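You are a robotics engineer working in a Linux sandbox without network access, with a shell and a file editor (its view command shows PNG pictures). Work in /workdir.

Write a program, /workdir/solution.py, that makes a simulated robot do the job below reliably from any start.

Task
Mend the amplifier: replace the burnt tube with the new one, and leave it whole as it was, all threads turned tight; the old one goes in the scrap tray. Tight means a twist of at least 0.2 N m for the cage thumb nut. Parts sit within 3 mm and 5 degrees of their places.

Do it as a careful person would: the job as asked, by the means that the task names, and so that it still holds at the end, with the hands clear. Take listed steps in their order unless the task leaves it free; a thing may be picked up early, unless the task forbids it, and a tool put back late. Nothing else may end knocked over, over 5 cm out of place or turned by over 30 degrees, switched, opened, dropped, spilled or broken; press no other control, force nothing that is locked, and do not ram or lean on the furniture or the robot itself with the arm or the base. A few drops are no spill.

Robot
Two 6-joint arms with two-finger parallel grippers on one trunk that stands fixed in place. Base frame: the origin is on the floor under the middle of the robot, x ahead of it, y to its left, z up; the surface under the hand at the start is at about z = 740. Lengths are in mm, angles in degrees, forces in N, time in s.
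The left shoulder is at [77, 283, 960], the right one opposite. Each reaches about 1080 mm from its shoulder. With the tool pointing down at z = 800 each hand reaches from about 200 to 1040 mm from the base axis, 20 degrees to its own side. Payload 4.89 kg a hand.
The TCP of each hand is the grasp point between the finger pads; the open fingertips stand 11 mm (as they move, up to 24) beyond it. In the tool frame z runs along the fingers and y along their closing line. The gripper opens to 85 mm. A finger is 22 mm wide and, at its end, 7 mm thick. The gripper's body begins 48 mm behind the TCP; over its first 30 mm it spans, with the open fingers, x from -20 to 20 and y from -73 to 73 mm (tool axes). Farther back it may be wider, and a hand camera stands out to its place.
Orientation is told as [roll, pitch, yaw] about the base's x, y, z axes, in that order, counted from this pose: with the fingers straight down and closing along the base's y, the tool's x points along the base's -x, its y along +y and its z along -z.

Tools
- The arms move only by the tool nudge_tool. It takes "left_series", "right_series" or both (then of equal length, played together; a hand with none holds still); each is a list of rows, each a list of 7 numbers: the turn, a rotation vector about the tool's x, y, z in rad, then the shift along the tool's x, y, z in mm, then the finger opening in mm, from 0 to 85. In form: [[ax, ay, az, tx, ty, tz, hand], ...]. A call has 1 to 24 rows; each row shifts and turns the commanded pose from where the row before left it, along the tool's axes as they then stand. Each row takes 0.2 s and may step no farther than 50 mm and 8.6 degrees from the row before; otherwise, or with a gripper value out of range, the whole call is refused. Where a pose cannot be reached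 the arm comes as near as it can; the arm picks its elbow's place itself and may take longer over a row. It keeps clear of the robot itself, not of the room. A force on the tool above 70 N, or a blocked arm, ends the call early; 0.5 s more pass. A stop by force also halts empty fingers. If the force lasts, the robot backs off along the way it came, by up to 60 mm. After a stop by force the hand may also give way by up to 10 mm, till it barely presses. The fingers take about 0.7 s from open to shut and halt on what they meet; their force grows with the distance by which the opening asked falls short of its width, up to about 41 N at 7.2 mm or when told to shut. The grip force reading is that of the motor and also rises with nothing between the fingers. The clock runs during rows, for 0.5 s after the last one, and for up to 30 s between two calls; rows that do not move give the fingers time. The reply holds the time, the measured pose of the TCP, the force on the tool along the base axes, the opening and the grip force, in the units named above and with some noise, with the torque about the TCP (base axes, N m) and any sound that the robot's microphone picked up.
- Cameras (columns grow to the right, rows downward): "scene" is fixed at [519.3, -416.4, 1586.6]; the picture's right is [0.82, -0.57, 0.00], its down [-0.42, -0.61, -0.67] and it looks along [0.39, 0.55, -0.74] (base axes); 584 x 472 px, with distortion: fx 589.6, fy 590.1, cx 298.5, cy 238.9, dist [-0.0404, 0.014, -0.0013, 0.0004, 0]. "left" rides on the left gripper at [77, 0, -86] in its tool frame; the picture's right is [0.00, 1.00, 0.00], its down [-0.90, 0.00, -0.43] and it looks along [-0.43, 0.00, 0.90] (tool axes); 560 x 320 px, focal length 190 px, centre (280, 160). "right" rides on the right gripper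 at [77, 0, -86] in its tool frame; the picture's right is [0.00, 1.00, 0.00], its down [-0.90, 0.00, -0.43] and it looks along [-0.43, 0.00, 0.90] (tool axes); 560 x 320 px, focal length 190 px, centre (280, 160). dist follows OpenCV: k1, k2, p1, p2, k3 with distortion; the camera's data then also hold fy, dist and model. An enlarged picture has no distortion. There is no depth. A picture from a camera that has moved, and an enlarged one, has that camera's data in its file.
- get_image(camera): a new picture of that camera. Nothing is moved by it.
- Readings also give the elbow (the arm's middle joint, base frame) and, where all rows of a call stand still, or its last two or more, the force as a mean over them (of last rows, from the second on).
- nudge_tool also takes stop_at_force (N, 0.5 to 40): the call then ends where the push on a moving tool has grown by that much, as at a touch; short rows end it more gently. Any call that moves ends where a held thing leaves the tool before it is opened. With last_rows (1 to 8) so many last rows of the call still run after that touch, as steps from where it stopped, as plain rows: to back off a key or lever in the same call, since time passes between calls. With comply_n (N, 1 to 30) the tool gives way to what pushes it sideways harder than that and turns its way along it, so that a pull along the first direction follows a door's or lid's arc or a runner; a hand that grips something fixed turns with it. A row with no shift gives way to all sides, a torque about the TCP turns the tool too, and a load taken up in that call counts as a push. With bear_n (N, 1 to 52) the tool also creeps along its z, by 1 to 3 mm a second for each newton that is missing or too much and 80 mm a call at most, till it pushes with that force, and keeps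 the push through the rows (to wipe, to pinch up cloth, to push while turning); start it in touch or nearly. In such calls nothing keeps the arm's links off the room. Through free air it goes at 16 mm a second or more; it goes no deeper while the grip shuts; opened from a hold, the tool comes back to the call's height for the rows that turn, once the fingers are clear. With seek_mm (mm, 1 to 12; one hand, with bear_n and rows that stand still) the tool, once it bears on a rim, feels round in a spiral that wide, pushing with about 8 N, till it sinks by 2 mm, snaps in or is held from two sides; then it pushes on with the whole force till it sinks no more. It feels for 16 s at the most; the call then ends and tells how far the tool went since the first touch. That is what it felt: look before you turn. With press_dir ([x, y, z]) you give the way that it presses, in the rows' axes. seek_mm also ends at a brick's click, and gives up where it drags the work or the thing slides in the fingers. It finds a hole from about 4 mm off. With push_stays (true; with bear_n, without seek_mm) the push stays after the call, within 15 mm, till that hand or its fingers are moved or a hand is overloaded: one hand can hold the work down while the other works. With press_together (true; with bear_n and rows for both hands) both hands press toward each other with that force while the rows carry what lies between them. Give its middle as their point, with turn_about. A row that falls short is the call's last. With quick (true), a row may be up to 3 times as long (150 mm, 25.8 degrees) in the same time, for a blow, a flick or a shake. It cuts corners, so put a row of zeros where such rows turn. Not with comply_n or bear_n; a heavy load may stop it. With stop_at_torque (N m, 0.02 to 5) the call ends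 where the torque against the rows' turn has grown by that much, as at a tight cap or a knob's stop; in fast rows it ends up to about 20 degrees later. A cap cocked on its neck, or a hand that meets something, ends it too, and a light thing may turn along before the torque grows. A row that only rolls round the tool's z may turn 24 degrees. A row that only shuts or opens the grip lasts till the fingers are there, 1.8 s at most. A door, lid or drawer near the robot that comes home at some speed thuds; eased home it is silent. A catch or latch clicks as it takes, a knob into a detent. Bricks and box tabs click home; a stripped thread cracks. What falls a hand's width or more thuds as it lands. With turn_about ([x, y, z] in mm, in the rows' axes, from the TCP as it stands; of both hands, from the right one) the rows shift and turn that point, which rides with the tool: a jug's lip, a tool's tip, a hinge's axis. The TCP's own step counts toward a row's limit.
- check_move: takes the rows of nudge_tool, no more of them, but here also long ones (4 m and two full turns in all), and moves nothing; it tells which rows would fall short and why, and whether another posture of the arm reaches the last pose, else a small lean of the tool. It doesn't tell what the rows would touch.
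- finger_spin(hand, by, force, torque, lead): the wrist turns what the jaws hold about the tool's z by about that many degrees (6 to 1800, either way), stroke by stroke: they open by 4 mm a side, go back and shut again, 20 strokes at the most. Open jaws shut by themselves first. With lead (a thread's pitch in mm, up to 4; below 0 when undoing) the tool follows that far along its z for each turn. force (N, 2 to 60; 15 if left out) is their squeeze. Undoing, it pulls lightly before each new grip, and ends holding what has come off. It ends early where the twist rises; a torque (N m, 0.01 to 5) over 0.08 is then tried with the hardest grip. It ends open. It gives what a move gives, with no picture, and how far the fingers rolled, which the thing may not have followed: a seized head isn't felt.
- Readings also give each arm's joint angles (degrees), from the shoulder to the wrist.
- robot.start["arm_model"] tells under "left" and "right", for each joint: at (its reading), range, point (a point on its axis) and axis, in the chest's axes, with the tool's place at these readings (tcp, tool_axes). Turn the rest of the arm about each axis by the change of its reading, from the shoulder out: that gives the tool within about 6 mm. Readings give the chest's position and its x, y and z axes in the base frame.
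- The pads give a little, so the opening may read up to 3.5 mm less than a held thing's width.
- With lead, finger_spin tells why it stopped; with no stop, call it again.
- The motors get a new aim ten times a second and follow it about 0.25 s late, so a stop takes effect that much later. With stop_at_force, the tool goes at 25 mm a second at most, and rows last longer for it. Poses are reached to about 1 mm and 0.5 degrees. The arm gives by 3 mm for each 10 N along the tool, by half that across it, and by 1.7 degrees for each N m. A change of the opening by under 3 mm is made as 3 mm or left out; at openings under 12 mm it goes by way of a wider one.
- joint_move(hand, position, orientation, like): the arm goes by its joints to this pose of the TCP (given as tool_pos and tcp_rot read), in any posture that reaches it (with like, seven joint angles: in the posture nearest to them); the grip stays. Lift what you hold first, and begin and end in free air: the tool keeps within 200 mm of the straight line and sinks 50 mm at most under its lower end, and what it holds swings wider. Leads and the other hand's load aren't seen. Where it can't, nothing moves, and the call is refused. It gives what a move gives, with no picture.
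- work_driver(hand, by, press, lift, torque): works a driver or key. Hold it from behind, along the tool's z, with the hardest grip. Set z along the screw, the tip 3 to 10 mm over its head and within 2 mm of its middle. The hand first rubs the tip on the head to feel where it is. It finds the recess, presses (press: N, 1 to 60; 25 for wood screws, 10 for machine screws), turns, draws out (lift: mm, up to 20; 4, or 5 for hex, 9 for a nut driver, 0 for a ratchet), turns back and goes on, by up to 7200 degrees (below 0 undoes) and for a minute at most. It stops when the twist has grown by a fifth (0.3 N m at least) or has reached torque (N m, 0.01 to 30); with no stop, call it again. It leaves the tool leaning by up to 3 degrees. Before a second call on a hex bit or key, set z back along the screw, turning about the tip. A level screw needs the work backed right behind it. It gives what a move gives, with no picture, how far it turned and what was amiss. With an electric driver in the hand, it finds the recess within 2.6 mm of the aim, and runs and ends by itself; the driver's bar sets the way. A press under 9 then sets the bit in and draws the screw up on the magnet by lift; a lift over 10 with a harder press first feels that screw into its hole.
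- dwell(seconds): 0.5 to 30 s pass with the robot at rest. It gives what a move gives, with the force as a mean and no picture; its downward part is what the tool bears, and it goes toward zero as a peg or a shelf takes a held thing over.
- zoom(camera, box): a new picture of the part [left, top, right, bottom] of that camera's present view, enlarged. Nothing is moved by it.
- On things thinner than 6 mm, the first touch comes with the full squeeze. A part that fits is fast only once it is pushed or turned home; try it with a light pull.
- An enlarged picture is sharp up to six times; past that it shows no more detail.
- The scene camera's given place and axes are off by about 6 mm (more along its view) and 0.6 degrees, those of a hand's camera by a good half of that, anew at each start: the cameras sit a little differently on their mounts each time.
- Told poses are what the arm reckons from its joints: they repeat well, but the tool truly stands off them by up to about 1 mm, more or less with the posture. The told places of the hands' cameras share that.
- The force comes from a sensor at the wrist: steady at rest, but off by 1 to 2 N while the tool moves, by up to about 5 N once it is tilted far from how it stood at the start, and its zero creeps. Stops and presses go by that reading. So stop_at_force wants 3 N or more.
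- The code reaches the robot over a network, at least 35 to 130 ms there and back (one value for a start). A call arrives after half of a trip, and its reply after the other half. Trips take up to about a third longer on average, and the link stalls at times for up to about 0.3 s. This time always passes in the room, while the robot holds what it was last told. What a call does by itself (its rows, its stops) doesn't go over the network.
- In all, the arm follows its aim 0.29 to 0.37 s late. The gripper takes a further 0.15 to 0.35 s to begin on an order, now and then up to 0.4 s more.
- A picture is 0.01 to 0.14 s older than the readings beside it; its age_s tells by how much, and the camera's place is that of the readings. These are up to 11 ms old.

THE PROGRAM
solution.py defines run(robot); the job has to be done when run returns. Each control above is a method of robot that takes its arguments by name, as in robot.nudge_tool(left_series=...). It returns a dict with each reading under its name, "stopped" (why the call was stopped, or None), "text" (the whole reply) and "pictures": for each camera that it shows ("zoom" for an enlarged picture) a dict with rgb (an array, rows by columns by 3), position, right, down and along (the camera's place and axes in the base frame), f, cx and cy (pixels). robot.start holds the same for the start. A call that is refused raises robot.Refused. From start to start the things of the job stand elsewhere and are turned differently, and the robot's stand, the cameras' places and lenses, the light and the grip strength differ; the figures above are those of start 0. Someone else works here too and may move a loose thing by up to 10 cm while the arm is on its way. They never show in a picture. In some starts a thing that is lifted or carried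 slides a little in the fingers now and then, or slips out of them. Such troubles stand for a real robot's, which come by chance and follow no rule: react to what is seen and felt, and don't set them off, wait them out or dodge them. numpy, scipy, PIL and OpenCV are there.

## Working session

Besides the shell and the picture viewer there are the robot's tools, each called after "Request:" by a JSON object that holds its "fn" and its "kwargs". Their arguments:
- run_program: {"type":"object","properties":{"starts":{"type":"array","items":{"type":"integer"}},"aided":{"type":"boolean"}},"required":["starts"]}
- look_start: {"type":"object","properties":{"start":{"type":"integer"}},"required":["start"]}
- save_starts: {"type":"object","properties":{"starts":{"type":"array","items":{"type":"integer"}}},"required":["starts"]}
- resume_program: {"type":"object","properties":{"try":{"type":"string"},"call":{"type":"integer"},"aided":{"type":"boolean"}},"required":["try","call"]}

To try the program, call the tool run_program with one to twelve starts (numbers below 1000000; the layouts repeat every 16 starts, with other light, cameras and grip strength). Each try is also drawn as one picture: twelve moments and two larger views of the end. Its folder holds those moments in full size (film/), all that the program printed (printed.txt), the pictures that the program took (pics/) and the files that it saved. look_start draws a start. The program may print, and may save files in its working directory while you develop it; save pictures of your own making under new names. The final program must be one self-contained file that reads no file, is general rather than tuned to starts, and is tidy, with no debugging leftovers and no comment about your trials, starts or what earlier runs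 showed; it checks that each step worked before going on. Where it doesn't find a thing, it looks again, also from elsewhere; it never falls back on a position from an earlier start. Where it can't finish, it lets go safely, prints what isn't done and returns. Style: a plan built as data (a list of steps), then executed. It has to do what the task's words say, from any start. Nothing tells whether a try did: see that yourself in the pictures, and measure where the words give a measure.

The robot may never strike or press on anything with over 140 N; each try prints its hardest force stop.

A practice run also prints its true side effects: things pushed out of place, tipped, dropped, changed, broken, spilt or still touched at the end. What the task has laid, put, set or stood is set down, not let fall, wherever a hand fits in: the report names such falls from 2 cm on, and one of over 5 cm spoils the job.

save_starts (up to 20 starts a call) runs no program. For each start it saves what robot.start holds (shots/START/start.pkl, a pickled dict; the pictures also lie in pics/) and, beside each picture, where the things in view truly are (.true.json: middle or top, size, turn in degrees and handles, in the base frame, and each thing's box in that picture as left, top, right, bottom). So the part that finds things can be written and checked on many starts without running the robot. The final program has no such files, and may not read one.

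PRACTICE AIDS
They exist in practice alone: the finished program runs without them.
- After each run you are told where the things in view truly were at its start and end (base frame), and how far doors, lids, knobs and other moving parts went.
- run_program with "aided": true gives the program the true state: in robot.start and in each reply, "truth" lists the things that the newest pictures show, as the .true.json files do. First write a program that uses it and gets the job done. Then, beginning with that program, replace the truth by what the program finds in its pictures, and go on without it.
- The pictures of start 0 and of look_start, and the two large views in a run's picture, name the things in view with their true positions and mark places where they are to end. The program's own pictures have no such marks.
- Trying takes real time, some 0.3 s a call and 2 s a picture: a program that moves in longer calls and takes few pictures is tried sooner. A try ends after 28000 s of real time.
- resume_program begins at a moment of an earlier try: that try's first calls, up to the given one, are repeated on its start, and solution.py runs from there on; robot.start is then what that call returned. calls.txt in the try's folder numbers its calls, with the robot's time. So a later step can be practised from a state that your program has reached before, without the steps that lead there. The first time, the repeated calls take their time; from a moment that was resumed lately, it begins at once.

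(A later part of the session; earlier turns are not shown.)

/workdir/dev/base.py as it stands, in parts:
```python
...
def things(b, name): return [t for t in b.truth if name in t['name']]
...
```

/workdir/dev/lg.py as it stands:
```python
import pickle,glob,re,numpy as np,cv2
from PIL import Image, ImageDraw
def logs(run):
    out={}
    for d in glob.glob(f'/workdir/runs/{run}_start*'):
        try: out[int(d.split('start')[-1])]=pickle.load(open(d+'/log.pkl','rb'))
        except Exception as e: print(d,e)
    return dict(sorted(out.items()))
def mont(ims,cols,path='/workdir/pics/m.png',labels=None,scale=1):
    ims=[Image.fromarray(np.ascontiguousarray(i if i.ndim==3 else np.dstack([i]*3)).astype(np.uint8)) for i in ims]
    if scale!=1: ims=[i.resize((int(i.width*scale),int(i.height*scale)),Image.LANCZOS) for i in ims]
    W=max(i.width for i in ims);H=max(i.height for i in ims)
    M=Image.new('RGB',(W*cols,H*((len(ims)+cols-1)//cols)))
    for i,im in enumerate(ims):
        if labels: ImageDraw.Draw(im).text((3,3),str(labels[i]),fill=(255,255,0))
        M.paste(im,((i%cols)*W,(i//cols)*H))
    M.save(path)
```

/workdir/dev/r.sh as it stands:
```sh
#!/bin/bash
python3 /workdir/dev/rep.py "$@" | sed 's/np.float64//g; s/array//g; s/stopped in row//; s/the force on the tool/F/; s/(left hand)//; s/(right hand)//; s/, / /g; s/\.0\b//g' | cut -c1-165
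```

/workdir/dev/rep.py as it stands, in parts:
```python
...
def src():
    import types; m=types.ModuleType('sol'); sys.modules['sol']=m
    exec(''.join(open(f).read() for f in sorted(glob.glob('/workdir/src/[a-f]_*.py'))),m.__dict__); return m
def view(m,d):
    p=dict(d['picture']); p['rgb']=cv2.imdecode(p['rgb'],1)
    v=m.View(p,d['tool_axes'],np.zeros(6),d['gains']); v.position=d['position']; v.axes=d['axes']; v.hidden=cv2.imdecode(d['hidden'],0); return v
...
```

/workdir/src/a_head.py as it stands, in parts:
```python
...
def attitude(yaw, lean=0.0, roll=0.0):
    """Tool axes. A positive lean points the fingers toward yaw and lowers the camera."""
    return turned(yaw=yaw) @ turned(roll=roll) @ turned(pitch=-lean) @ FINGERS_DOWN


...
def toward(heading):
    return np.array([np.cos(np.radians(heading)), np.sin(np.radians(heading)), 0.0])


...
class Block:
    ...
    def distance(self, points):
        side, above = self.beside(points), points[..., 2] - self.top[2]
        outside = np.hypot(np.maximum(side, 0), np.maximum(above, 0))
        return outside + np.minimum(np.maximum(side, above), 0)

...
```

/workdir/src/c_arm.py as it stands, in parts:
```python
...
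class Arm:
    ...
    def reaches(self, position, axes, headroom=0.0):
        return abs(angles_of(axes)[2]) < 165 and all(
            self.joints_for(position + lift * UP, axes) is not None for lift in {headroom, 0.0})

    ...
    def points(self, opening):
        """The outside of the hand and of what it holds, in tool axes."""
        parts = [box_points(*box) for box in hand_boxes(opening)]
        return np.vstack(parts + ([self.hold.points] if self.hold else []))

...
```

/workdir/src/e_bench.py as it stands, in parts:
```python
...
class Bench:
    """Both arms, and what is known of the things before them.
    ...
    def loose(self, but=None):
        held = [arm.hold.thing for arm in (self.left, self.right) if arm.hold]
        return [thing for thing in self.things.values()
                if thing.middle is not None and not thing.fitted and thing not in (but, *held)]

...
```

```bash
cd /workdir; dev/r.sh 016 12 | awk '/== pull the burnt/,/== put on the cage/' | cut -c1-140 | awk 'NR<=100' 
```

```text
== pull the burnt tube 316.5
126 320.6 l [17] [830.4 139.2 865] [-0.4 -45.2 0.4] F [-1.8 -2.9 3.4] T 0.36 w 29.3  
127 323.3 l [10 5] [856.3 139.9 839.8] [-0.4 -45.1 0.4] F [-2.2 -3.5 3.1] T 0.4 w 29.3  
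128 324.6 l [1] [856.2 140 839.8] [-0.4 -45.1 0.4] F [-2.4 -3.1 3.1] T 0.38 w 21.7  
129 327.7 l [12] [856.2 139.7 872.3] [-0.4 -45.1 0.4] F [-2.2 -3 2.3] T 0.33 w 21.7  heard: pop
130 329.5 l [5] [856.2 139.8 947.9] [-0.4 -45.1 0.4] F [-1.4 -3.2 2.5] T 0.35 w 21.7  
131 334.4 l [21] [662.3 10.4 791.4] [0.1 44.9 90.5] F [-1.2 -2.6 1.3] T 0.12 w 21.7  
132 336.8 l [9 4] [662.6 10.1 765] [0 44.9 90.4] F [-1.7 -2.7 1.3] T 0.2 w 21.7  9 : F changed  
133 338.1 l [1] [662.6 10.1 765] [0 44.9 90.4] F [-2.1 -2.8 1] T 0.23 w 30  
134 339.6 l [4] [662 10.6 804.9] [0 44.9 90.4] F [-2.2 -2.8 0.5] T 0.2 w 30  
== lay the burnt tube in the scrap tray 339.6
135 344.3 l [20] [559.2 400.9 978.2] [-0.2 0.1 0.1] F [-0.2 -1.2 0.7] T 0 w 85.1  
136 349.4 r [21] [933.2 -163.2 880.9] [0 12.1 -90.3] F [-0.5 0 0] T -0.02 w 85.1  
   measure tray [ 932.3 -105.8  778.9] -> [([ 932.27 -106.64  778.89]) (-97.5) (0.9)] ok ([933 -106 755] 82 None)
138 353.3 r [14] [660.9 -76.4 817.6] [0 0.1 -90.4] F [0.2 -0.1 1.1] T 0 w 85.1  
   measure burnt tube [ 6.597e+02 -4.000e-01  7.509e+02] -> [([659.97  -2.54 750.89]) (90.5) (0.97)] ok ([660 -2 751] 0 90)
140 355.9 r [6] [660.9 -1.7 805.8] [-0.1 0.1 -89.9] F [0 -0.3 0.4] T 0 w 29.6  
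141 357 r [2] [661 -1.6 805.2] [-0.1 0.1 -89.9] F [-0.1 -0.4 1] T 0 w 29.6  
142 359.5 r [9 5] [661.2 -1.8 768.8] [-0.1 0.1 -89.9] F [-0.4 0.3 1.1] T 0 w 29.6  
143 360.8 r [1] [661.3 -1.8 768.8] [-0.1 0 -89.4] F [0.3 0.3 1.3] T 0.01 w 20.9  
144 361.9 r [2] [661 -1.9 784.2] [-0.1 0.1 -89.4] F [0 0.2 0.1] T -0.01 w 20.9  
145 367.4 r [24] [930.7 -107.6 810.6] [-8.2 0.1 81.8] F [0.4 -0.2 0.5] T 0 w 20.9  
146 368.4 r [1] [930.7 -107.5 810.7] [-8.2 0.1 81.8] F [0.6 -0.4 0.5] T 0 w 20.9  
147 370.8 r [9 4] [930.5 -107.4 784] [-8.2 0.1 81.8] F [0.1 -0.5 1.2] T 0 w 20.9  9 : F changed 
148 372.1 r [1] [930.5 -107.4 784] [-8.2 0.1 81.8] F [0.3 -0.1 0.4] T 0 w 30.4  
149 373.6 r [4] [930.2 -107 827.8] [-8.2 0.1 81.8] F [0.4 -0.3 0.2] T 0 w 30.4  
== fetch the new tube 373.6
150 376.3 r [10] [790.7 -1.3 815.4] [0.2 -0.2 52.1] F [0.3 0 0.4] T 0 w 85.1  
   measure new tube [743.1 -61.5 750.9] -> [([742.84 -61.82 750.89]) (78.5) (0.97)] ok ([744 -60 751] -11 90)
152 378.8 r [6] [742.6 -62.1 804] [0.1 -0.4 78.3] F [0.7 0.5 0.3] T 0 w 30.4  
153 381.3 r [9 5] [742.9 -61.8 768.3] [0.1 -0.4 78.8] F [-0.3 0 0.5] T -0.01 w 30.4  
154 382.8 r [1] [742.9 -61.8 768.3] [0.1 -0.4 78.8] F [-0.3 0.2 0.9] T 0 w 0  
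155 384.3 r [1] [742.9 -61.8 768.3] [0.1 -0.4 78.8] F [-0.1 0.1 0.8] T 0 w 30  
156 385.4 r [2] [742.9 -62 776.1] [0.1 -0.4 78.8] F [-0.2 0.1 0.4] T -0.02 w 30  
157 387.5 r [7] [793.3 -4.6 815.3] [0.3 0.1 48.5] F [-0.6 -0.3 0.6] T 0 w 84.7  
   measure new tube [742.8 -61.8 750.9] -> [([720.94 -40.82 750.89]) (156) (0.29)] NONE ([702 -14 751] -174 90)
159 390.6 r [9] [750.3 -62.7 939.4] [-0.1 0.1 0] F [0.4 0.1 0.4] T 0 w 84.7  
   spots grey [([701.  -8.])]
161 393.1 r [8] [777.7 -7.7 815] [0.1 0 0] F [-0.1 -0.2 0.7] T -0.01 w 84.7  
   measure new tube [700.8  -7.8 750.9] -> [([702.04 -16.22 750.89]) (95) (0.96)] ok ([702 -14 751] -174 90)
163 394.7 r [2] [778 -7.6 817.1] [0.1 0 0] F [0.1 0.4 0.7] T -0.01 w 84.7  
164 396 r [3] [778.9 -16.5 814.7] [0.1 0 0] F [0 -0.3 0.6] T -0.02 w 84.7  
   measure new tube [702.  -16.2 750.9] -> [([702.34 -15.62 750.89]) (95) (0.93)] ok ([702 -14 751] -174 90)
166 397.8 r [2] [778.8 -16.5 818] [0.1 0 0] F [0 0.3 0.3] T 0 w 84.7  
167 401.3 r [14] [702.2 -16.1 804.2] [0.1 0.2 -85] F [0.5 0.2 0.7] T 0 w 29.6  
168 403.8 r [9 5] [701.6 -15.7 767.9] [0.1 0.2 -85] F [0 0 0.8] T -0.01 w 29.6  
169 405.3 r [1] [701.6 -15.7 767.9] [0.1 0.2 -85] F [0.1 -0.1 0.6] T 0 w 21.3  
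170 406.4 r [2] [701.4 -15.8 782.4] [0.1 0.2 -85] F [-0.1 -0.3 -0.1] T -0.01 w 21.3  
171 408.1 r [5] [659.1 -0.5 794.6] [-0.1 0.6 -89.8] F [0.2 0 0.2] T -0.01 w 21.3  
172 410.5 r [9 4] [659.4 -0.2 767.7] [-0.1 0.6 -89.7] F [0.1 -0.1 1.6] T 0 w 21.3  9 : F changed 
173 411.8 r [1] [659.4 -0.2 767.7] [-0.1 0.6 -89.7] F [0.4 -0.2 0.5] T 0 w 29.6  
174 413.3 r [4] [659.2 -0.7 807.8] [-0.1 0.6 -89.7] F [0.3 0.2 0.4] T -0.02 w 29.6  
== plug in the new tube 413.3
175 417.9 r [19] [517.6 -348.8 981.1] [-0.3 0 -0.5] F [0.4 0 0.3] T 0 w 85.1  
176 422.5 l [19] [660.2 33.5 790] [-0.2 25.2 89.9] F [-1.2 -1.4 1] T 0.09 w 85.1  
   measure new tube [ 6.597e+02 -4.000e-01  7.509e+02] -> [([ 6.5877e+02 -1.4000e-01  7.5089e+02]) (91) (0.98)] ok ([659 2 751] -180 90)
178 424.7 l [5] [658.8 36.8 791] [0.2 45.2 91.3] F [-2.1 -2.7 1.1] T 0.21 w 33.8  
179 427.2 l [9 5] [659.6 11 765.5] [0.2 45.2 91.3] F [-1.5 -2.7 1] T 0.16 w 33.8  
180 428.5 l [1] [658.9 10.6 765.5] [0.2 45.2 91.3] F [-1.2 -2.5 1] T 0.14 w 21.3  
181 429.6 l [2] [659.5 11.4 779.4] [0.1 45.2 91.3] F [-1.9 -2.9 1] T 0.16 w 21.3  
182 434.9 l [23] [855.9 140.1 856.8] [0 -44.8 0] F [-1.9 -3 2.4] T 0.37 w 21.3  
183 436.6 l [6 4] [855.9 140.2 845.2] [0 -44.8 0] F [-1.6 -3.1 4] T 0.37 w 21.3  5 : F changed  
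184 437.7 l [2] [855.8 140.2 847.4] [0.1 -44.8 0] F [-1.4 -2.9 2.7] T 0.33 w 21.3  
185 438.8 l [2] [853.5 139.8 847.2] [-0.5 -45.1 0.4] F [-1.1 -2.9 2.8] T 0.33 w 21.3  
186 440 l [4 4] [853.4 139.4 844.4] [-0.5 -45 0.3] F [-2 -2.7 2.5] T 0.32 w 21.3  3 : F changed  
187 441.1 l [2] [853.3 139.3 847.5] [-0.5 -45.1 0.4] F [-1.2 -2.9 2.6] T 0.34 w 21.3  
188 442.2 l [2] [856.5 138.8 847.6] [0.5 -45.2 -0.4] F [-1.6 -2.9 2.2] T 0.33 w 21.3  
189 443.5 l [4 4] [856.8 138.9 845.1] [0.5 -45.2 -0.3] F [-1.6 -2.9 3.2] T 0.35 w 21.3  4 : F changed  
190 444.6 l [2] [856.8 138.7 847] [0.5 -45.2 -0.3] F [-1.5 -3.4 2.6] T 0.4 w 21.3  
191 445.7 l [2] [854.6 138.4 847.2] [0 -44.8 0] F [-1.2 -3.2 2.8] T 0.37 w 21.3  
192 446.9 l [4 4] [854.5 138.2 845.2] [0 -44.8 0] F [-1 -2.8 4.3] T 0.32 w 21.3  3 : F changed  
193 448 l [2] [854.4 138.3 847.7] [0.1 -44.8 0] F [-1.8 -2.8 2.6] T 0.33 w 21.3  
194 449.1 l [2] [854.4 140.3 847.6] [-0.5 -45.1 -0.1] F [-1.5 -3.3 2.4] T 0.39 w 21.3  
195 450.4 l [4 4] [854.5 140.3 845.1] [-0.5 -45.1 -0.1] F [-1.7 -3 3.9] T 0.35 w 21.3  4 : F changed  
196 451.5 l [2] [854.6 140.2 847.3] [-0.5 -45.1 -0.1] F [-1.9 -3.2 2.5] T 0.37 w 21.3  
197 452.6 l [2] [855.7 138.4 847.3] [0.5 -45.1 -0.3] F [-1.4 -3.1 3] T 0.36 w 21.3  
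198 453.8 l [4 4] [856.1 138.3 845.1] [0.4 -45.2 -0.3] F [-2 -3.1 4.1] T 0.35 w 21.3  3 : F changed  
199 454.9 l [2] [855.7 138.2 847.5] [0.5 -45.1 -0.3] F [-1.7 -2.7 2.5] T 0.32 w 21.3  
200 456 l [2] [855.3 140.4 847.6] [0 -44.8 0] F [-0.2 -3.2 2.4] T 0.37 w 21.3  
201 457.3 l [4 4] [855.3 140.6 845.4] [0 -44.8 0] F [-1.4 -3.3 3.8] T 0.39 w 21.3  4 : F changed  
202 458.4 l [2] [855.3 140.5 847] [0 -44.8 0] F [-1.7 -3.3 3] T 0.36 w 21.3  
203 459.5 l [2] [853.2 138.4 848.2] [0 -44.8 0] F [-1.7 -2.8 2.7] T 0.33 w 21.3  
204 460.7 l [4 4] [852.5 138.9 843.9] [0 -44.7 0] F [-1.6 -3.8 2.7] T 0.42 w 21.3  3 : F changed  
205 461.8 l [2] [852.9 138.9 848] [0 -44.8 0] F [-1.8 -2.6 2.6] T 0.29 w 21.3  
206 462.9 l [2] [858 139.2 847.7] [-0.1 -45.5 0.1] F [-1.5 -3.4 2.3] T 0.4 w 21.3  
207 464.2 l [4 4] [858.7 139.6 845] [-0.1 -45.5 0.1] F [-1.1 -3.7 3.7] T 0.42 w 21.3  4 : F changed  
208 465.3 l [2] [858.8 139.6 847.9] [-0.1 -45.5 0] F [-1.3 -2.8 2.5] T 0.33 w 21.3  
209 466.4 l [2] [852.9 137.9 847.7] [0 -44.8 -0.5] F [-1 -2.8 2.9] T 0.32 w 21.3  
210 467.5 l [4 4] [852.8 138 844.8] [0.1 -44.7 -0.5] F [-1.8 -2.1 3.9] T 0.37 w 21.3  3 : F changed  
211 468.6 l [2] [853 137.9 848] [0 -44.8 -0.5] F [-1.6 -3.3 2.8] T 0.38 w 21.3  
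212 469.7 l [2] [853.4 140.6 848.2] [-0.6 -45.1 0.4] F [-1.4 -3 2.6] T 0.35 w 21.3  
213 471.1 l [4 4] [852.7 140.4 843.5] [-0.6 -45.1 0.4] F [-1.9 -2.7 3.2] T 0.32 w 21.3  4 : F changed  
214 472.2 l [2] [853.4 140.9 847.6] [-0.6 -45.1 0.4] F [-2.4 -2.6 2.2] T 0.31 w 21.3  
215 473.3 l [2] [857.6 137.7 847.5] [0.5 -45.1 -0.3] F [-1.4 -2.8 2.6] T 0.32 w 21.3  
216 474.5 l [4 4] [857.6 137.5 845.2] [0.4 -45.2 -0.3] F [-1.6 -2.7 3.9] T 0.33 w 21.3  3 : F changed  
217 475.6 l [2] [857.7 137.6 847.7] [0.5 -45.1 -0.3] F [-1.7 -3.4 2.4] T 0.39 w 21.3  
218 476.7 l [2] [857.4 140.9 847.5] [0 -44.8 0] F [-1.6 -3 3] T 0.34 w 21.3  
219 478 l [4 4] [857.4 140.7 845.3] [0 -44.8 0] F [-1.9 -3.5 3.3] T 0.41 w 21.3  4 : F changed  
220 479.1 l [2] [857.4 140.7 847.2] [0 -44.8 0] F [-1.5 -3 2.5] T 0.34 w 21.3  
221 480.2 l [2] [851.2 139.3 848] [0 -44.8 0] F [-1.3 -2.8 2.6] T 0.33 w 21.3  
```

```bash
cd /workdir; dev/r.sh 016 12 | awk '/== plug in/,/== put on the cage/' | cut -c1-125 | awk 'NR>48' | grep -v ' l \[2\] ' | head -90; dev/r.sh 016 12 | grep -E 'cal|measure (left|right) nut' | head -14
```

```text
222 481.7 l [4 4] [851.6 139.5 839.4] [0 -44.8 0] F [-1.3 -3.1 3.6] T 0.38 w 21.3  4 : F changed  
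223 483 l [3] [851.6 139.5 839.1] [0 -45.3 -0.5] F [-1.8 -2.7 8.5] T 0.34 w 21.3  
224 484.3 l [3] [851.8 139.5 838.9] [-0.1 -45.6 -0.4] F [-2.8 -2.3 13.3] T 0.36 w 21.3  
225 485.6 l [3] [851.1 140 838] [-0.3 -45.5 -0.2] F [-4.3 -1.3 16.3] T 0.36 w 21.3  heard: snap
227 488 l [1] [851 139.9 837.5] [0.3 -45 -0.6] F [-1.3 -3.1 3.5] T 0.37 w 29.6  
== put on the screening can 488
228 489.8 l [5] [851.4 139.6 914.8] [0.2 -45 -0.6] F [-1.8 -2.9 2.7] T 0.32 w 29.6  
229 493.7 l [16] [921.2 460.7 867.3] [-0.3 -0.2 89.6] F [-0.2 -0.8 0.2] T 0 w 84.7  
   measure can [920.3 384.1 812.9] -> [([918.91 384.06 812.89]) (14)] ok ([919 385 782] -90 0)
231 495.7 l [6] [919.7 383.5 845.1] [-0.3 -0.3 89.6] F [-0.1 -1.1 1] T 0 w 41.4  
232 498.2 l [9 5] [919.9 383.5 809.3] [-0.2 -0.3 89.6] F [-0.7 -0.7 0.9] T 0.02 w 41.4  
233 500.1 l [1] [919.9 383.5 809.4] [-0.3 -0.3 89.6] F [-0.3 -0.7 1.2] T 0.02 w 28.1  
235 505.2 l [16] [868.7 138.1 925.7] [-0.1 -0.1 89.6] F [-0.5 -0.5 0.4] T 0.02 w 28.1  
237 509.6 l [18 4] [869 138.7 879.7] [0 0 89.6] F [-0.8 -1.2 0.1] T 0.01 w 28.1  14 : F changed 
241 514 l [7 4] [869.2 138.1 881.3] [0.5 -0.4 89.7] F [-5.6 3.2 -0.6] T 0 w 28.1  3 : F changed  
245 518.4 l [8 4] [869.2 138.3 882.4] [0.1 0.3 90.2] F [-5.8 -0.1 -0.6] T 0 w 28.1  2 : F changed  
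249 522.8 l [8 4] [869.4 138.2 883.9] [0.4 -0.1 89.6] F [-1.6 0 -0.5] T -0.01 w 28.1  3 : F changed  
252 527 l [8 4] [868.4 137.6 868] [0 0.3 90.1] F [-0.2 -1.3 1.3] T 0 w 28.1  7 : F changed  
255 531.2 l [8 4] [868.4 137.8 867.5] [-0.1 -0.4 89.6] F [0.1 -1.1 2.3] T 0 w 28.1  7 : F changed  
256 532.5 l [3] [868.4 137.8 867.5] [0 -0.4 89.6] F [-0.4 -0.4 6.1] T -0.01 w 28.1  
257 533.8 l [3] [868.5 137.8 867.5] [0 -0.4 89.6] F [-0.9 -0.6 11.2] T -0.01 w 28.1  
258 535.1 l [3] [868.7 137.7 867.4] [0.1 -0.4 89.6] F [-2.2 0 16.2] T -0.01 w 28.1  
259 536.4 l [3] [868.8 137.7 867.4] [0 -0.4 89.7] F [-3.3 0.7 21.5] T 0.01 w 28.1  
260 537.7 l [3] [868.8 137.7 867.3] [-0.1 -0.4 89.7] F [-4.6 0.9 26.6] T 0.03 w 28.1  
261 539 l [3] [869.1 137.6 866.6] [-0.1 -0.4 89.7] F [-5.2 0.9 30.4] T 0.04 w 28.5  
262 540.3 l [3] [869 137.5 863.5] [-0.1 -0.4 89.7] F [-5.3 0.3 30.2] T 0.05 w 28.5  
263 541.6 l [3] [869 137.5 860.7] [0 -0.4 89.7] F [-5.1 0.5 30.3] T 0.05 w 28.5  
264 542.9 l [3] [869 137.4 857.7] [0 -0.4 89.7] F [-5.5 0.7 30.1] T 0.04 w 28.1  
265 544.2 l [3] [869 137.3 854.2] [0 -0.4 89.7] F [-6.4 0.5 29.8] T 0.04 w 28.1  
266 545.5 l [3] [868.9 137.4 852.1] [-0.1 -0.4 89.7] F [-3 -0.7 30.3] T 0.03 w 28.1  
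267 546.8 l [3] [869.1 137.3 848.3] [-0.1 -0.4 89.7] F [-3.7 -0.9 30.2] T 0.03 w 28.1  
268 548.1 l [3] [868.8 137.2 845.8] [-0.2 -0.4 89.7] F [-4.6 -0.4 30.6] T 0.03 w 28.1  
269 549.4 l [3] [869.1 137.4 842.4] [-0.2 -0.4 89.7] F [-4.6 -0.6 29.7] T 0.02 w 28.1  
271 552.5 l [6] [869 138.1 959.1] [-0.1 -0.4 89.6] F [-0.1 -0.9 0] T -0.01 w 28.1  
272 556.1 l [15] [920.5 384.5 834.8] [-0.1 -0.4 89.6] F [0.3 -1.1 0.7] T 0 w 28.1  
273 558.6 l [9 4] [920.7 384.3 800.3] [-0.1 -0.4 89.6] F [0.1 -0.6 0.3] T 0.01 w 28.1  
274 559.8 l [1] [920.6 384.3 800.3] [-0.1 -0.4 89.6] F [-0.1 -0.3 0.5] T 0.01 w 40.3  
275 561.2 l [4] [920.4 384.1 840.2] [-0.1 -0.4 89.6] F [0.2 -0.6 0.5] T -0.02 w 40.3  
276 563.2 l [6] [920 462.4 865.8] [0 0.2 90.1] F [0.2 -1 0.4] T 0 w 85.1  
   measure can [920.3 384.1 812.9] -> [([920.11 385.73 812.89]) (13.98)] ok ([920 386 782] -91 0)
278 565.2 l [6] [920.5 386.6 843.5] [0.1 0.2 90.2] F [-0.2 -1 0.7] T 0.01 w 41.4  
279 567.7 l [9 5] [920.4 386.8 807.5] [0.1 0.2 90.2] F [0.2 -0.4 0.2] T 0 w 41.4  
280 569.2 l [1] [920.3 386.8 807.5] [0.1 0.2 90.2] F [0 -0.8 0.3] T -0.01 w 28.1  
282 574.2 l [16] [870.4 140.7 923.8] [0.1 0.3 90.2] F [-0.7 -0.6 0.2] T 0.01 w 28.1  
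283 578 l [18 4] [869.4 140.3 868.7] [0.1 0.2 90.2] F [-0.9 -0.8 0] T 0 w 28.1  16 : F changed 
286 581.6 l [5 4] [869.2 139.3 866.2] [0.3 -0.3 89.7] F [-3.6 1.1 -0.2] T 0 w 28.1  4 : F changed  
290 586.1 l [5 4] [869.3 141.1 868.8] [0 0.3 89.7] F [-2.7 -2.5 -0.2] T -0.02 w 28.1  3 : F changed  
294 590.5 l [5 4] [870 140.5 869.8] [0.8 -0.1 90.1] F [-1.9 -1.4 0.5] T -0.01 w 28.1  3 : F changed  
297 594.4 l [5 4] [867.9 139.7 859.6] [0.3 -0.1 90.1] F [-1.1 -0.4 0.6] T 0.01 w 28.1  5 : F changed  
298 595.7 l [3] [868.1 139.5 859.4] [0.4 -0.2 90.1] F [-3.5 1.2 6.6] T 0 w 28.1  
299 597 l [3] [868.3 139.6 859.4] [0.5 -0.2 90.1] F [-5.4 0.6 11.6] T 0 w 28.1  
300 598.3 l [3] [868.4 139.6 859.3] [0.4 -0.2 90.1] F [-6.6 1.4 16.8] T 0.01 w 28.1  
301 599.6 l [3] [868.4 139.5 859.2] [0.4 -0.2 90.1] F [-7.4 1.8 22.4] T 0 w 28.1  
302 600.9 l [3] [867.8 139.8 858.2] [0.3 -0.1 90.1] F [-10 2 25.9] T -0.01 w 28.1  heard: snap
304 603.9 l [1] [867.6 139.9 858.3] [0.1 -0.1 90.1] F [-0.2 -0.5 0.8] T 0 w 40.3  
== put on the cage 603.9
   measure left nut [873.6 210.  886. ] -> [([875.09 210.53 886.  ]) (13.47)] ok ([870 214 879] -90 0)
   measure left nut [873.6 210.  886. ] -> [([869.39 208.81 886.  ]) (12.94)] ok ([870 214 879] -90 0)
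   measure left nut [873.6 210.  886. ] -> [([866.26 213.27 886.  ]) (12.73)] ok ([870 214 879] -90 0)
   measure right nut [873.4  60.2 886. ] -> [([868.89  60.42 886.  ]) (12.91)] ok ([870 66 879] -90 0)
   measure right nut [873.4  60.2 886. ] -> [([875.11  64.88 886.  ]) (12.63)] ok ([870 66 879] -90 0)
   measure right nut [873.4  60.2 886. ] -> [([872.52  67.53 886.  ]) (12.78)] ok ([870 66 879] -90 0)
   measure left nut [873.6 210.  886. ] -> [([868.36 217.55 886.  ]) (12.62)] ok ([870 214 879] -90 0)
   measure left nut [873.6 210.  886. ] -> [([870.82 218.09 886.  ]) (12.85)] ok ([870 214 879] -90 0)
   measure left nut [873.6 210.  886. ] -> [([874.6  213.45 886.  ]) (12.8)] ok ([870 214 879] -90 0)
   cal left [ 2.98  2.36  2.8  -0.14 -0.22 -0.16] [[870.02 213.35 885.89] [869.78 65.08 885.89]] 9
   cal right [-0.89  0.06  3.64  0.06  0.01 -0.28] [[854.55 -60.76 762.54]] 7
   measure left nut [845.2 339.3 763.9] -> [([844.99 339.44 763.89]) (12.35)] ok ([845 340 757] 98 0)
   measure left nut [870.  213.3 885.9] -> [([868.35 213.35 885.89]) (12.54)] ok ([868 214 879] -109 0)
   measure left nut [870.  213.3 885.9] -> [([868.18 213.5  885.89]) (12.49)] ok ([868 214 879] -109 0)
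```

```bash
cd /workdir; mkdir -p pics; python3 - <<'E'
import sys; sys.path.insert(0,'dev')
from rep import *
m=src(); L=logs('016')
l=L[2]; on=False; ims=[];lab=[]
for e in l:
    if e['t']=='step' and e['what']=='put on the cage': on=True
    if on and e['t'] in('measure','spots') and len(ims)<6:
        ims.append(view(m,e['view']).picture['rgb']); lab.append(f"{e['n']} {e['t']}")
print([i.shape for i in ims])
ims=[cv2.resize(i,(700,400)) for i in ims]
mont(ims,2,labels=lab)
# snap forces and probes
for s,l in L.items():
    step=None; out=[]; prev=None; cnt={}
    for e in l:
        if e['t']=='step': step=e['what']
        if e['t']=='call' and 'pos' in e:
            if any('snap' in x for x in e['extra']): out.append((step[:14],prev['F'][2],e['F'][2],e['pos']))
            if e['args'].get('stop_at_force')==4: cnt[step[:22]]=cnt.get(step[:22],0)+1
            prev=e
    print(s,out,[v for k,v in cnt.items() if k.startswith(('plug','put','tight'))])
E
```

```text
[(320, 560, 3), (320, 560, 3), (320, 560, 3), (320, 560, 3), (320, 560, 3), (320, 560, 3)]
1 [('plug in the ne', 21.1, 24.7, [852.1, 140.5, 838.9]), ('put on the scr', 20.6, 25.0, [868.2, 140.7, 858.4])] [2, 1, 13, 1, 3]
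2 [('plug in the ne', 11.6, 16.0, [852.6, 139.6, 838.2]), ('put on the scr', 21.2, 25.5, [867.5, 138.5, 855.8])] [1, 5]
3 [('plug in the ne', 16.4, 20.5, [854.5, 190.1, 838.5]), ('put on the scr', 20.6, 25.3, [869.4, 190.7, 858.0])] [1, 3, 7, 1, 1]
6 [('plug in the ne', 22.5, 26.8, [854.0, 140.2, 838.7]), ('put on the scr', 22.2, 25.4, [870.1, 141.0, 851.9])] [1, 1, 1, 1, 1]
8 [('plug in the ne', 9.7, 13.5, [854.0, 139.8, 837.8]), ('put on the scr', 16.0, 20.0, [870.7, 139.8, 858.4])] [1, 1, 2, 1, 3]
9 [('plug in the ne', 14.1, 17.8, [855.0, 140.0, 839.0]), ('put on the scr', 20.5, 23.6, [869.6, 139.8, 858.7])] [1, 1, 2, 2, 1]
10 [('plug in the ne', 18.2, 24.2, [855.2, 139.8, 838.7]), ('put on the scr', 21.8, 25.5, [869.9, 139.9, 857.9])] [1, 1, 9, 1, 1]
11 [('plug in the ne', 15.9, 19.6, [855.8, 139.8, 837.9]), ('put on the scr', 20.8, 24.1, [870.1, 140.4, 859.2])] [1, 1, 3, 2, 1]
12 [('plug in the ne', 13.3, 16.3, [851.1, 140.0, 838.0]), ('put on the scr', 22.4, 25.9, [867.8, 139.8, 858.2])] [14, 12, 25, 19]
13 [('plug in the ne', 10.3, 14.3, [855.5, 139.8, 839.3]), ('put on the scr', 10.8, 14.5, [869.9, 139.5, 858.0])] [1, 1, 3, 1, 1]
14 [] []
15 [('plug in the ne', 10.0, 13.6, [853.8, 139.8, 838.0]), ('put on the scr', 17.2, 21.2, [870.2, 139.1, 858.1])] [1, 1, 1, 1, 1]
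```

View /workdir/pics/m.png

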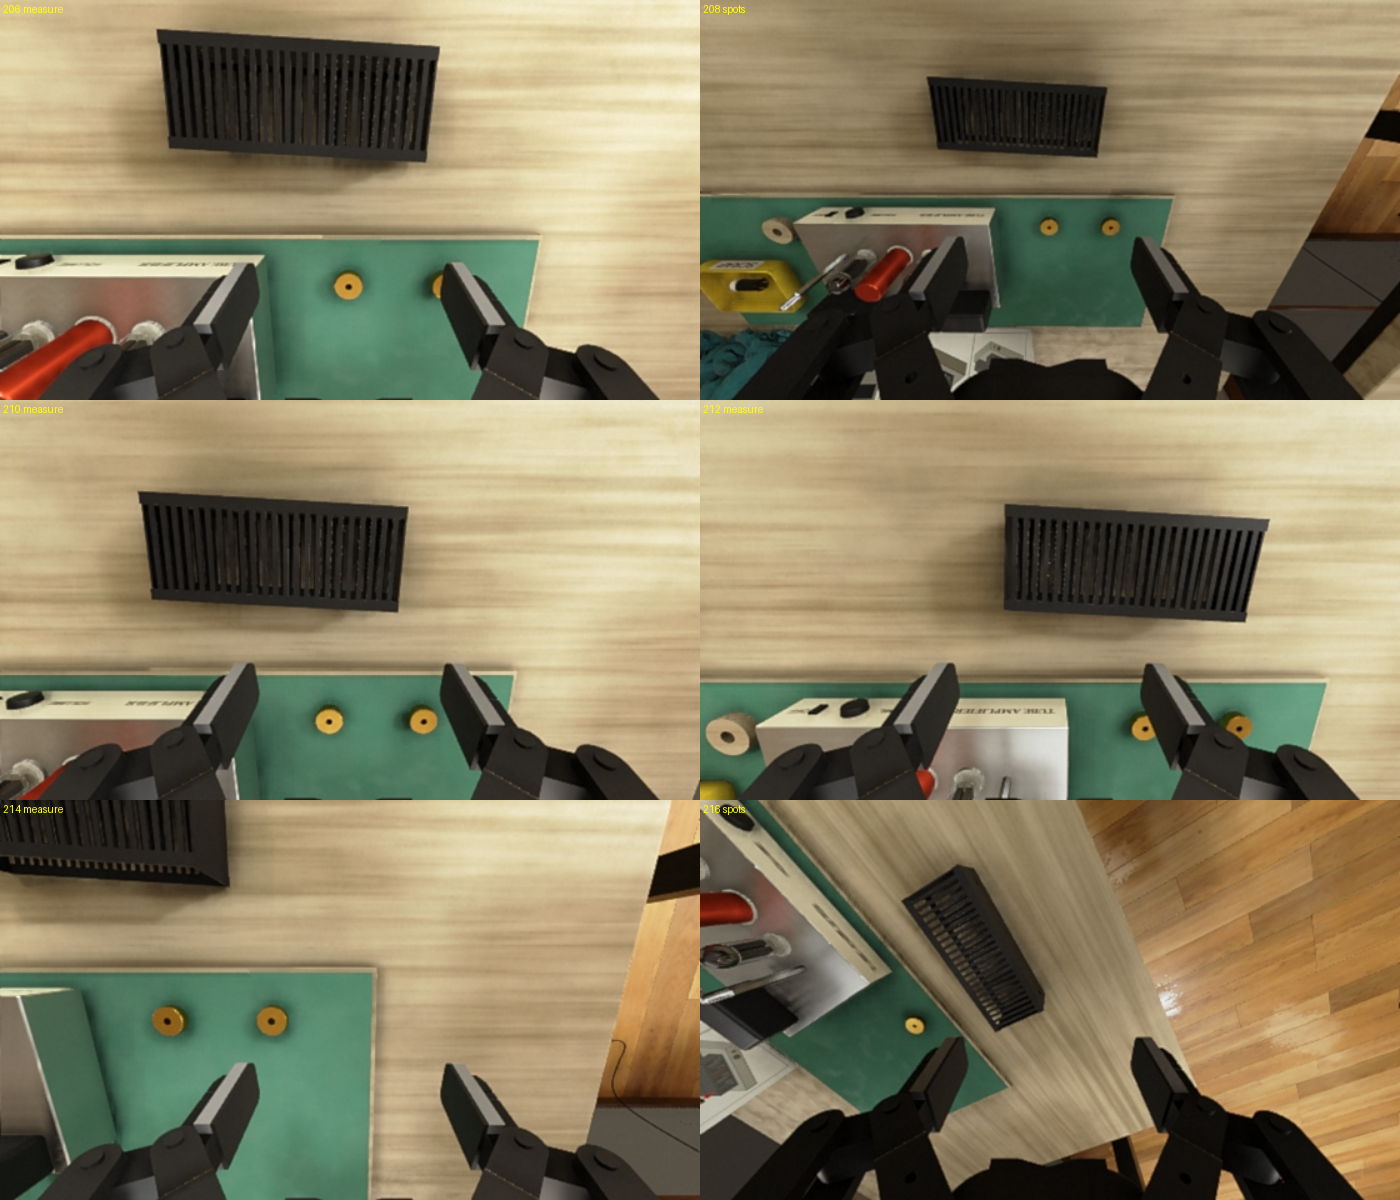

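```bash
cd /workdir; python3 - <<'E'
import sys; sys.path.insert(0,'dev')
from rep import *
for run in ('015','016'):
  for s,l in logs(run).items():
    step=None; out=[]
    for e in l:
        if e['t']=='step': step=e['what']
        if e['t']=='call' and 'pos' in e and e['args'].get('stop_at_force')==4 and step.startswith(('undo','take','pull','lay','fetch')):
            out.append(e['pos'][2])
    print(run,s,out)
E
dev/r.sh 016 14 | grep -E "measure (new|stand|tray)|cal right" | cut -c1-150 | tail -8; grep -c . runs/016_start14/calls.txt; ls runs/016_start14/film
```

```text
015 0 [777.4, 777.9]
015 4 [777.1, 775.4, 809.5, 808.4, 765.5, 781.7, 769.3]
015 5 [776.8, 777.2, 807.7, 809.9, 766.3, 782.9, 771.4]
015 7 [776.5, 776.5, 807.3, 808.1, 764.9, 781.7, 770.6]
016 1 [779.3, 777.7, 808.9, 810.7, 765.2, 782.4, 767.2]
016 2 [776.7, 776.9, 809.1, 764.9, 782.1, 766.7]
016 3 [776.5, 777.8, 807.1, 808.6, 765.7, 782.0, 767.3]
016 6 [776.2, 775.8, 807.8, 808.7, 766.0, 782.1, 768.9]
016 8 [776.4, 776.3, 808.0, 810.1, 764.8, 781.7, 766.7]
016 9 [776.6, 777.3, 808.0, 810.2, 765.5, 783.3, 767.6]
016 10 [776.0, 776.2, 808.1, 810.7, 765.8, 782.8, 767.3]
016 11 [778.8, 777.9, 807.7, 809.7, 766.3, 783.3, 773.0]
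016 12 [778.7, 778.3, 807.9, 809.6, 765.0, 784.0, 767.7]
016 13 [777.3, 776.0, 808.0, 808.4, 765.3, 781.3, 770.1]
016 14 [777.1, 775.8, 807.3, 808.5, 764.2, 783.3]
016 15 [778.8, 776.8, 812.2, 810.0, 765.6, 781.7, 767.2]
   measure tray [965.3 -53.2 777.4] -> [([958.91 -49.99 777.4 ]) (-89.5) (0.8)] ok ([960 -50 755] -90 None)
   measure new tube [851.8  79.8 760.4] -> [([862.62  72.03 760.4 ]) (151) (0.91)] ok ([862 73 761] 61 90)
   measure new tube [862.6  72.  760.4] -> [([862.02  72.93 760.4 ]) (150.5) (0.94)] ok ([862 73 761] 61 90)
   measure tray [958.9 -50.  777.4] -> [([958.91 -50.79 777.4 ]) (-89.5) (0.81)] ok ([960 -50 755] -90 None)
   measure new tube [862.   72.9 760.4] -> [([861.72  72.63 760.4 ]) (151) (0.97)] ok ([861 73 761] 61 90)
   measure new tube [861.7  72.6 760.4] -> [([862.02  72.93 760.4 ]) (150.5) (0.97)] ok ([861 73 761] 61 90)
   measure new tube [862.   72.9 760.4] -> [([862.02  72.93 760.4 ]) (150) (0.96)] ok ([861 73 761] 61 90)
   measure new tube [862.   72.9 760.4] -> [([862.02  72.93 760.4 ]) (150) (0.96)] ok ([861 73 761] 61 90)
160
00_0s.png
01_25s.png
02_43s.png
03_65s.png
04_91s.png
05_111s.png
06_145s.png
07_171s.png
08_218s.png
09_278s.png
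10_329s.png
11_389s.png
```

View /workdir/runs/016_start14/film.png

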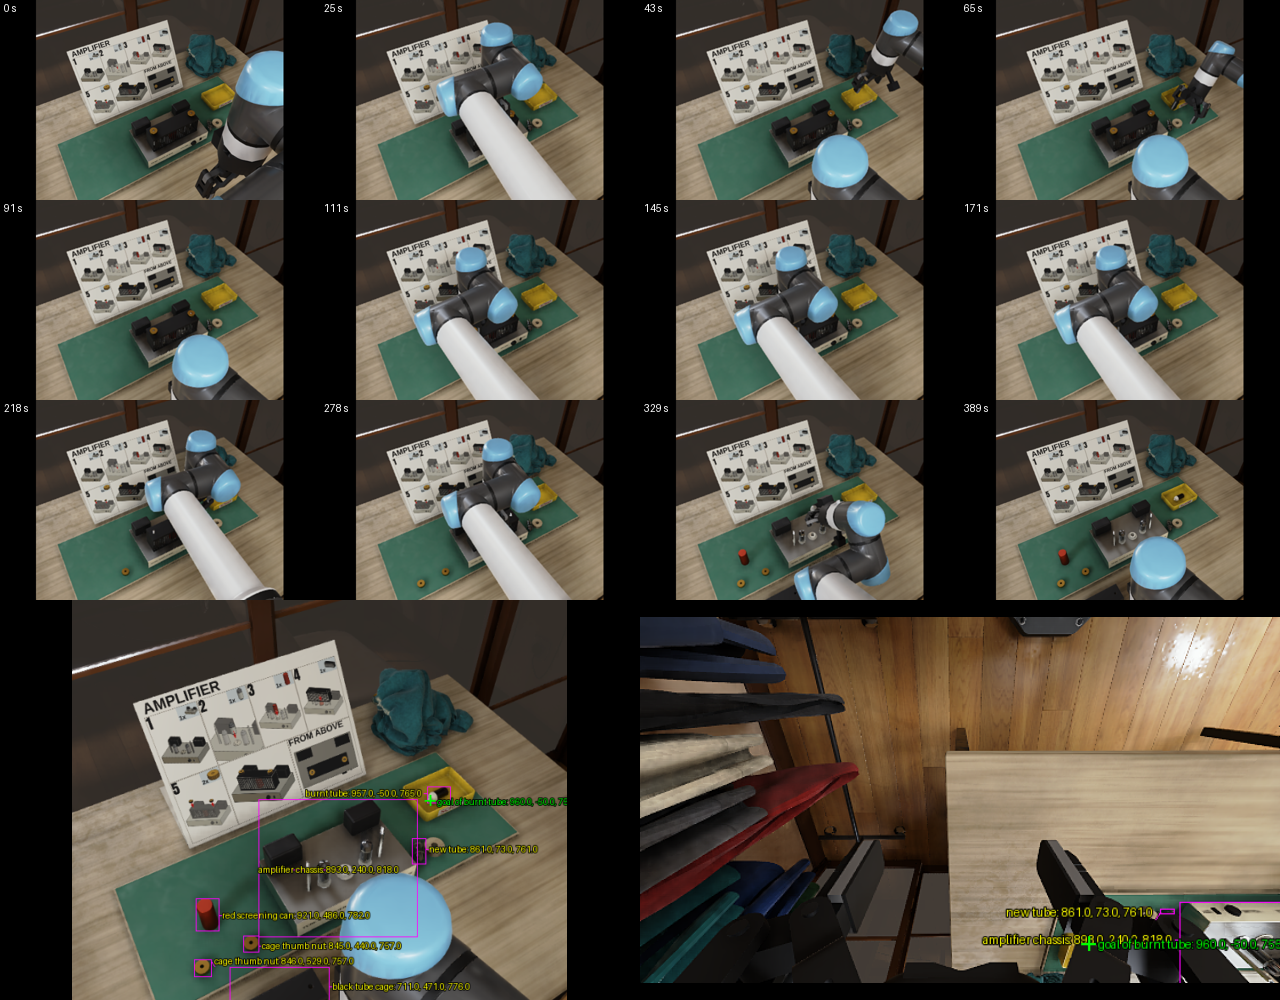

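```bash
cd /workdir; ls shots; cat > dev/plan_test.py <<'E'
import sys; sys.path.insert(0,'/workdir/dev')
from rep import *
import itertools,time
m=src()
class R:
    def __init__(s,k): s.start=pickle.load(open(f'/workdir/shots/{k}/start.pkl','rb'))
def bench_of(run,k,step):
    l=logs(run)[k]; st=[e for e in l if e['t']=='step' and e['what']==step][0]['state']
    b=m.Bench(R(k)); b.origin,b.heading=st['origin'],st['heading']
    for n,(mid,h,home,f) in st['things'].items():
        t=b.things[n]; t.middle,t.heading,t.home,t.fitted=mid,h,home,f
    return b
if __name__=='__main__':
    b=bench_of('016',14,'fetch the new tube'); thing=b.things['new tube']; print(thing.middle,thing.heading,b.things['stand'].middle)
    blocks=b.blocks(thing)
    for arm in (b.right,b.left):
        pts=arm.points(30); res=[]
        for turn, lean, roll in itertools.product((0, 180), range(-30, 31, 10), range(-24, 25, 8)):
            axes = m.attitude(thing.heading + turn, lean, roll)
            for slide, depth in itertools.product(range(-18, 19, 3), (7, 5, 3)):
                p = thing.middle + slide * m.toward(thing.heading)-(23.8 - depth) * axes[:, 2]
                d=[bl.distance(p+pts@axes.T).min() for bl in blocks]
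                if min(d)>0: res.append((round(min(d),1),int(np.argmin(d)),turn,lean,roll,slide,depth,arm.reaches(p,axes,0),arm.reaches(p,axes,50)))
        res.sort(reverse=True); print(arm.hand,len(res)); [print(r) for r in res[:8]]; print([r for r in res if r[-1]][:5])
E
python3 dev/plan_test.py
```

```text
0
1
10
11
12
13
14
15
2
3
4
5
6
7
8
9
[862.02420766  72.93105741 760.40240422] 150.5 [854.41104788  39.83600662 763.1497047 ]
right 0
[]
left 0
[]
```

```bash
cd /workdir; cat > /tmp/t.py <<'E'
import sys; sys.path.insert(0,'/workdir/dev')
from plan_test import *
b=bench_of('016',14,'fetch the new tube'); thing=b.things['new tube']
blocks=b.blocks(thing); arm=b.right; pts=arm.points(30); res=[]
for turn, lean, roll in itertools.product((0, 180), range(-30, 31, 10), range(-32, 33, 8)):
    axes = m.attitude(thing.heading + turn, lean, roll)
    for slide, depth in itertools.product(range(-18, 19, 3), (7, 5, 3,1)):
        p = thing.middle + slide * m.toward(thing.heading)-(23.8 - depth) * axes[:, 2]
        d=np.array([bl.distance(p+pts@axes.T).min() for bl in blocks])
        res.append((round(min(d),1),turn,lean,roll,slide,depth,d.round().astype(int).tolist()))
res.sort(reverse=True); [print(r) for r in res[:10]]
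print([t.name for t in b.loose(thing)])
res.sort(key=lambda r:-min(r[-1][:5]+r[-1][6:])); [print(r) for r in res[:6]]
import json
for k in range(16):
    t=json.load(open(glob.glob(f'/workdir/shots/{k}/pics/*scene.true.json')[0]))
    t=t if isinstance(t,list) else t.get('things',t)
    print(k,[(x['name'][:9],x.get('centre',x.get('top',x.get('middle'))),x.get('yaw')) for x in t if x['name'] in('new tube','amp scrap','red screening can')])
E
python3 /tmp/t.py
```

```text
(np.float64(-0.1), 180, 20, 16, 18, 1, [12, 1, 4, 17, 43, 8, 287, 375, 234, 333, 84, 0, 133])
(np.float64(-0.1), 0, -20, -16, 18, 1, [12, 1, 4, 17, 43, 8, 287, 375, 240, 333, 84, 0, 126])
(np.float64(-0.2), 180, 10, 16, 18, 3, [12, 1, 5, 24, 32, 7, 295, 382, 246, 337, 84, 0, 133])
(np.float64(-0.2), 180, 10, 16, 18, 1, [14, 3, 6, 24, 33, 7, 296, 383, 246, 338, 84, 0, 133])
(np.float64(-0.2), 0, -10, -16, 18, 3, [12, 1, 5, 24, 32, 7, 295, 382, 255, 337, 83, 0, 103])
(np.float64(-0.2), 0, -10, -16, 18, 1, [14, 3, 6, 24, 33, 7, 296, 383, 255, 338, 84, 0, 105])
(np.float64(-0.4), 180, 20, 8, 18, 1, [15, 4, 0, 15, 37, 0, 277, 364, 227, 322, 84, 0, 133])
(np.float64(-0.4), 0, -20, -8, 18, 1, [15, 4, 0, 15, 37, 0, 277, 364, 230, 322, 84, 0, 131])
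(np.float64(-0.5), 180, 0, 8, 18, 3, [16, 5, 5, 29, 15, 4, 291, 379, 249, 331, 83, -1, 128])
(np.float64(-0.5), 0, 0, -8, 18, 3, [16, 5, 5, 29, 15, 4, 291, 379, 260, 331, 70, -1, 86])
['left nut', 'right nut', 'cage', 'can', 'tray', 'stand', 'burnt tube']
(np.float64(-0.1), 180, 20, 16, 18, 1, [12, 1, 4, 17, 43, 8, 287, 375, 234, 333, 84, 0, 133])
(np.float64(-0.1), 0, -20, -16, 18, 1, [12, 1, 4, 17, 43, 8, 287, 375, 240, 333, 84, 0, 126])
(np.float64(-0.2), 180, 10, 16, 18, 3, [12, 1, 5, 24, 32, 7, 295, 382, 246, 337, 84, 0, 133])
(np.float64(-0.2), 180, 10, 16, 18, 1, [14, 3, 6, 24, 33, 7, 296, 383, 246, 338, 84, 0, 133])
(np.float64(-0.2), 0, -10, -16, 18, 3, [12, 1, 5, 24, 32, 7, 295, 382, 255, 337, 83, 0, 103])
(np.float64(-0.2), 0, -10, -16, 18, 1, [14, 3, 6, 24, 33, 7, 296, 383, 255, 338, 84, 0, 105])
0 [('new tube', [857.0, -137.0, 762.0], -41.0), ('red scree', [870.0, 140.0, 833.0], -90.0), ('amp scrap', [960.0, -150.0, 755.0], -90.0)]
1 [('new tube', [877.0, -113.0, 762.0], 26.0), ('red scree', [870.0, 140.0, 833.0], -90.0), ('amp scrap', [960.0, -150.0, 755.0], -90.0)]
2 [('new tube', [861.0, -121.0, 762.0], 38.0), ('red scree', [870.0, 140.0, 833.0], -90.0), ('amp scrap', [960.0, -150.0, 755.0], -90.0)]
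3 [('new tube', [829.0, 29.0, 762.0], -16.0), ('red scree', [870.0, 190.0, 833.0], -90.0), ('amp scrap', [960.0, -100.0, 755.0], -90.0)]
4 [('new tube', [808.0, -19.0, 762.0], 80.0), ('red scree', [870.0, 140.0, 833.0], -90.0), ('amp scrap', [951.0, -81.0, 755.0], -75.0)]
5 [('new tube', [881.0, -18.0, 762.0], 11.0), ('red scree', [870.0, 140.0, 833.0], -90.0), ('amp scrap', [960.0, -150.0, 755.0], -90.0)]
6 [('new tube', [835.0, -17.0, 762.0], -33.0), ('red scree', [870.0, 140.0, 833.0], -90.0), ('amp scrap', [960.0, -150.0, 755.0], -90.0)]
7 [('new tube', [783.0, -3.0, 751.0], -92.0), ('red scree', [870.0, 140.0, 833.0], -90.0), ('amp scrap', [960.0, -150.0, 755.0], -90.0)]
8 [('new tube', [887.0, -112.0, 762.0], -55.0), ('red scree', [870.0, 140.0, 833.0], -90.0), ('amp scrap', [960.0, -150.0, 755.0], -90.0)]
9 [('new tube', [849.0, -121.0, 762.0], -64.0), ('red scree', [870.0, 140.0, 833.0], -90.0), ('amp scrap', [932.0, -85.0, 755.0], -84.0)]
10 [('new tube', [819.0, -34.0, 762.0], -10.0), ('red scree', [870.0, 140.0, 833.0], -90.0), ('amp scrap', [960.0, -150.0, 755.0], -90.0)]
11 [('new tube', [883.0, -85.0, 762.0], 109.0), ('red scree', [870.0, 140.0, 833.0], -90.0), ('amp scrap', [960.0, -150.0, 755.0], -90.0)]
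12 [('new tube', [744.0, -60.0, 751.0], -11.0), ('red scree', [870.0, 140.0, 833.0], -90.0), ('amp scrap', [933.0, -105.0, 755.0], 82.0)]
13 [('new tube', [775.0, 32.0, 751.0], -97.0), ('red scree', [870.0, 140.0, 833.0], -90.0), ('amp scrap', [960.0, -150.0, 755.0], -90.0)]
14 [('new tube', [862.0, 73.0, 761.0], 61.0), ('red scree', [870.0, 240.0, 833.0], -90.0), ('amp scrap', [960.0, -50.0, 755.0], -90.0)]
15 [('new tube', [815.0, -21.0, 762.0], 16.0), ('red scree', [870.0, 140.0, 833.0], -90.0), ('amp scrap', [960.0, -150.0, 755.0], -90.0)]
```

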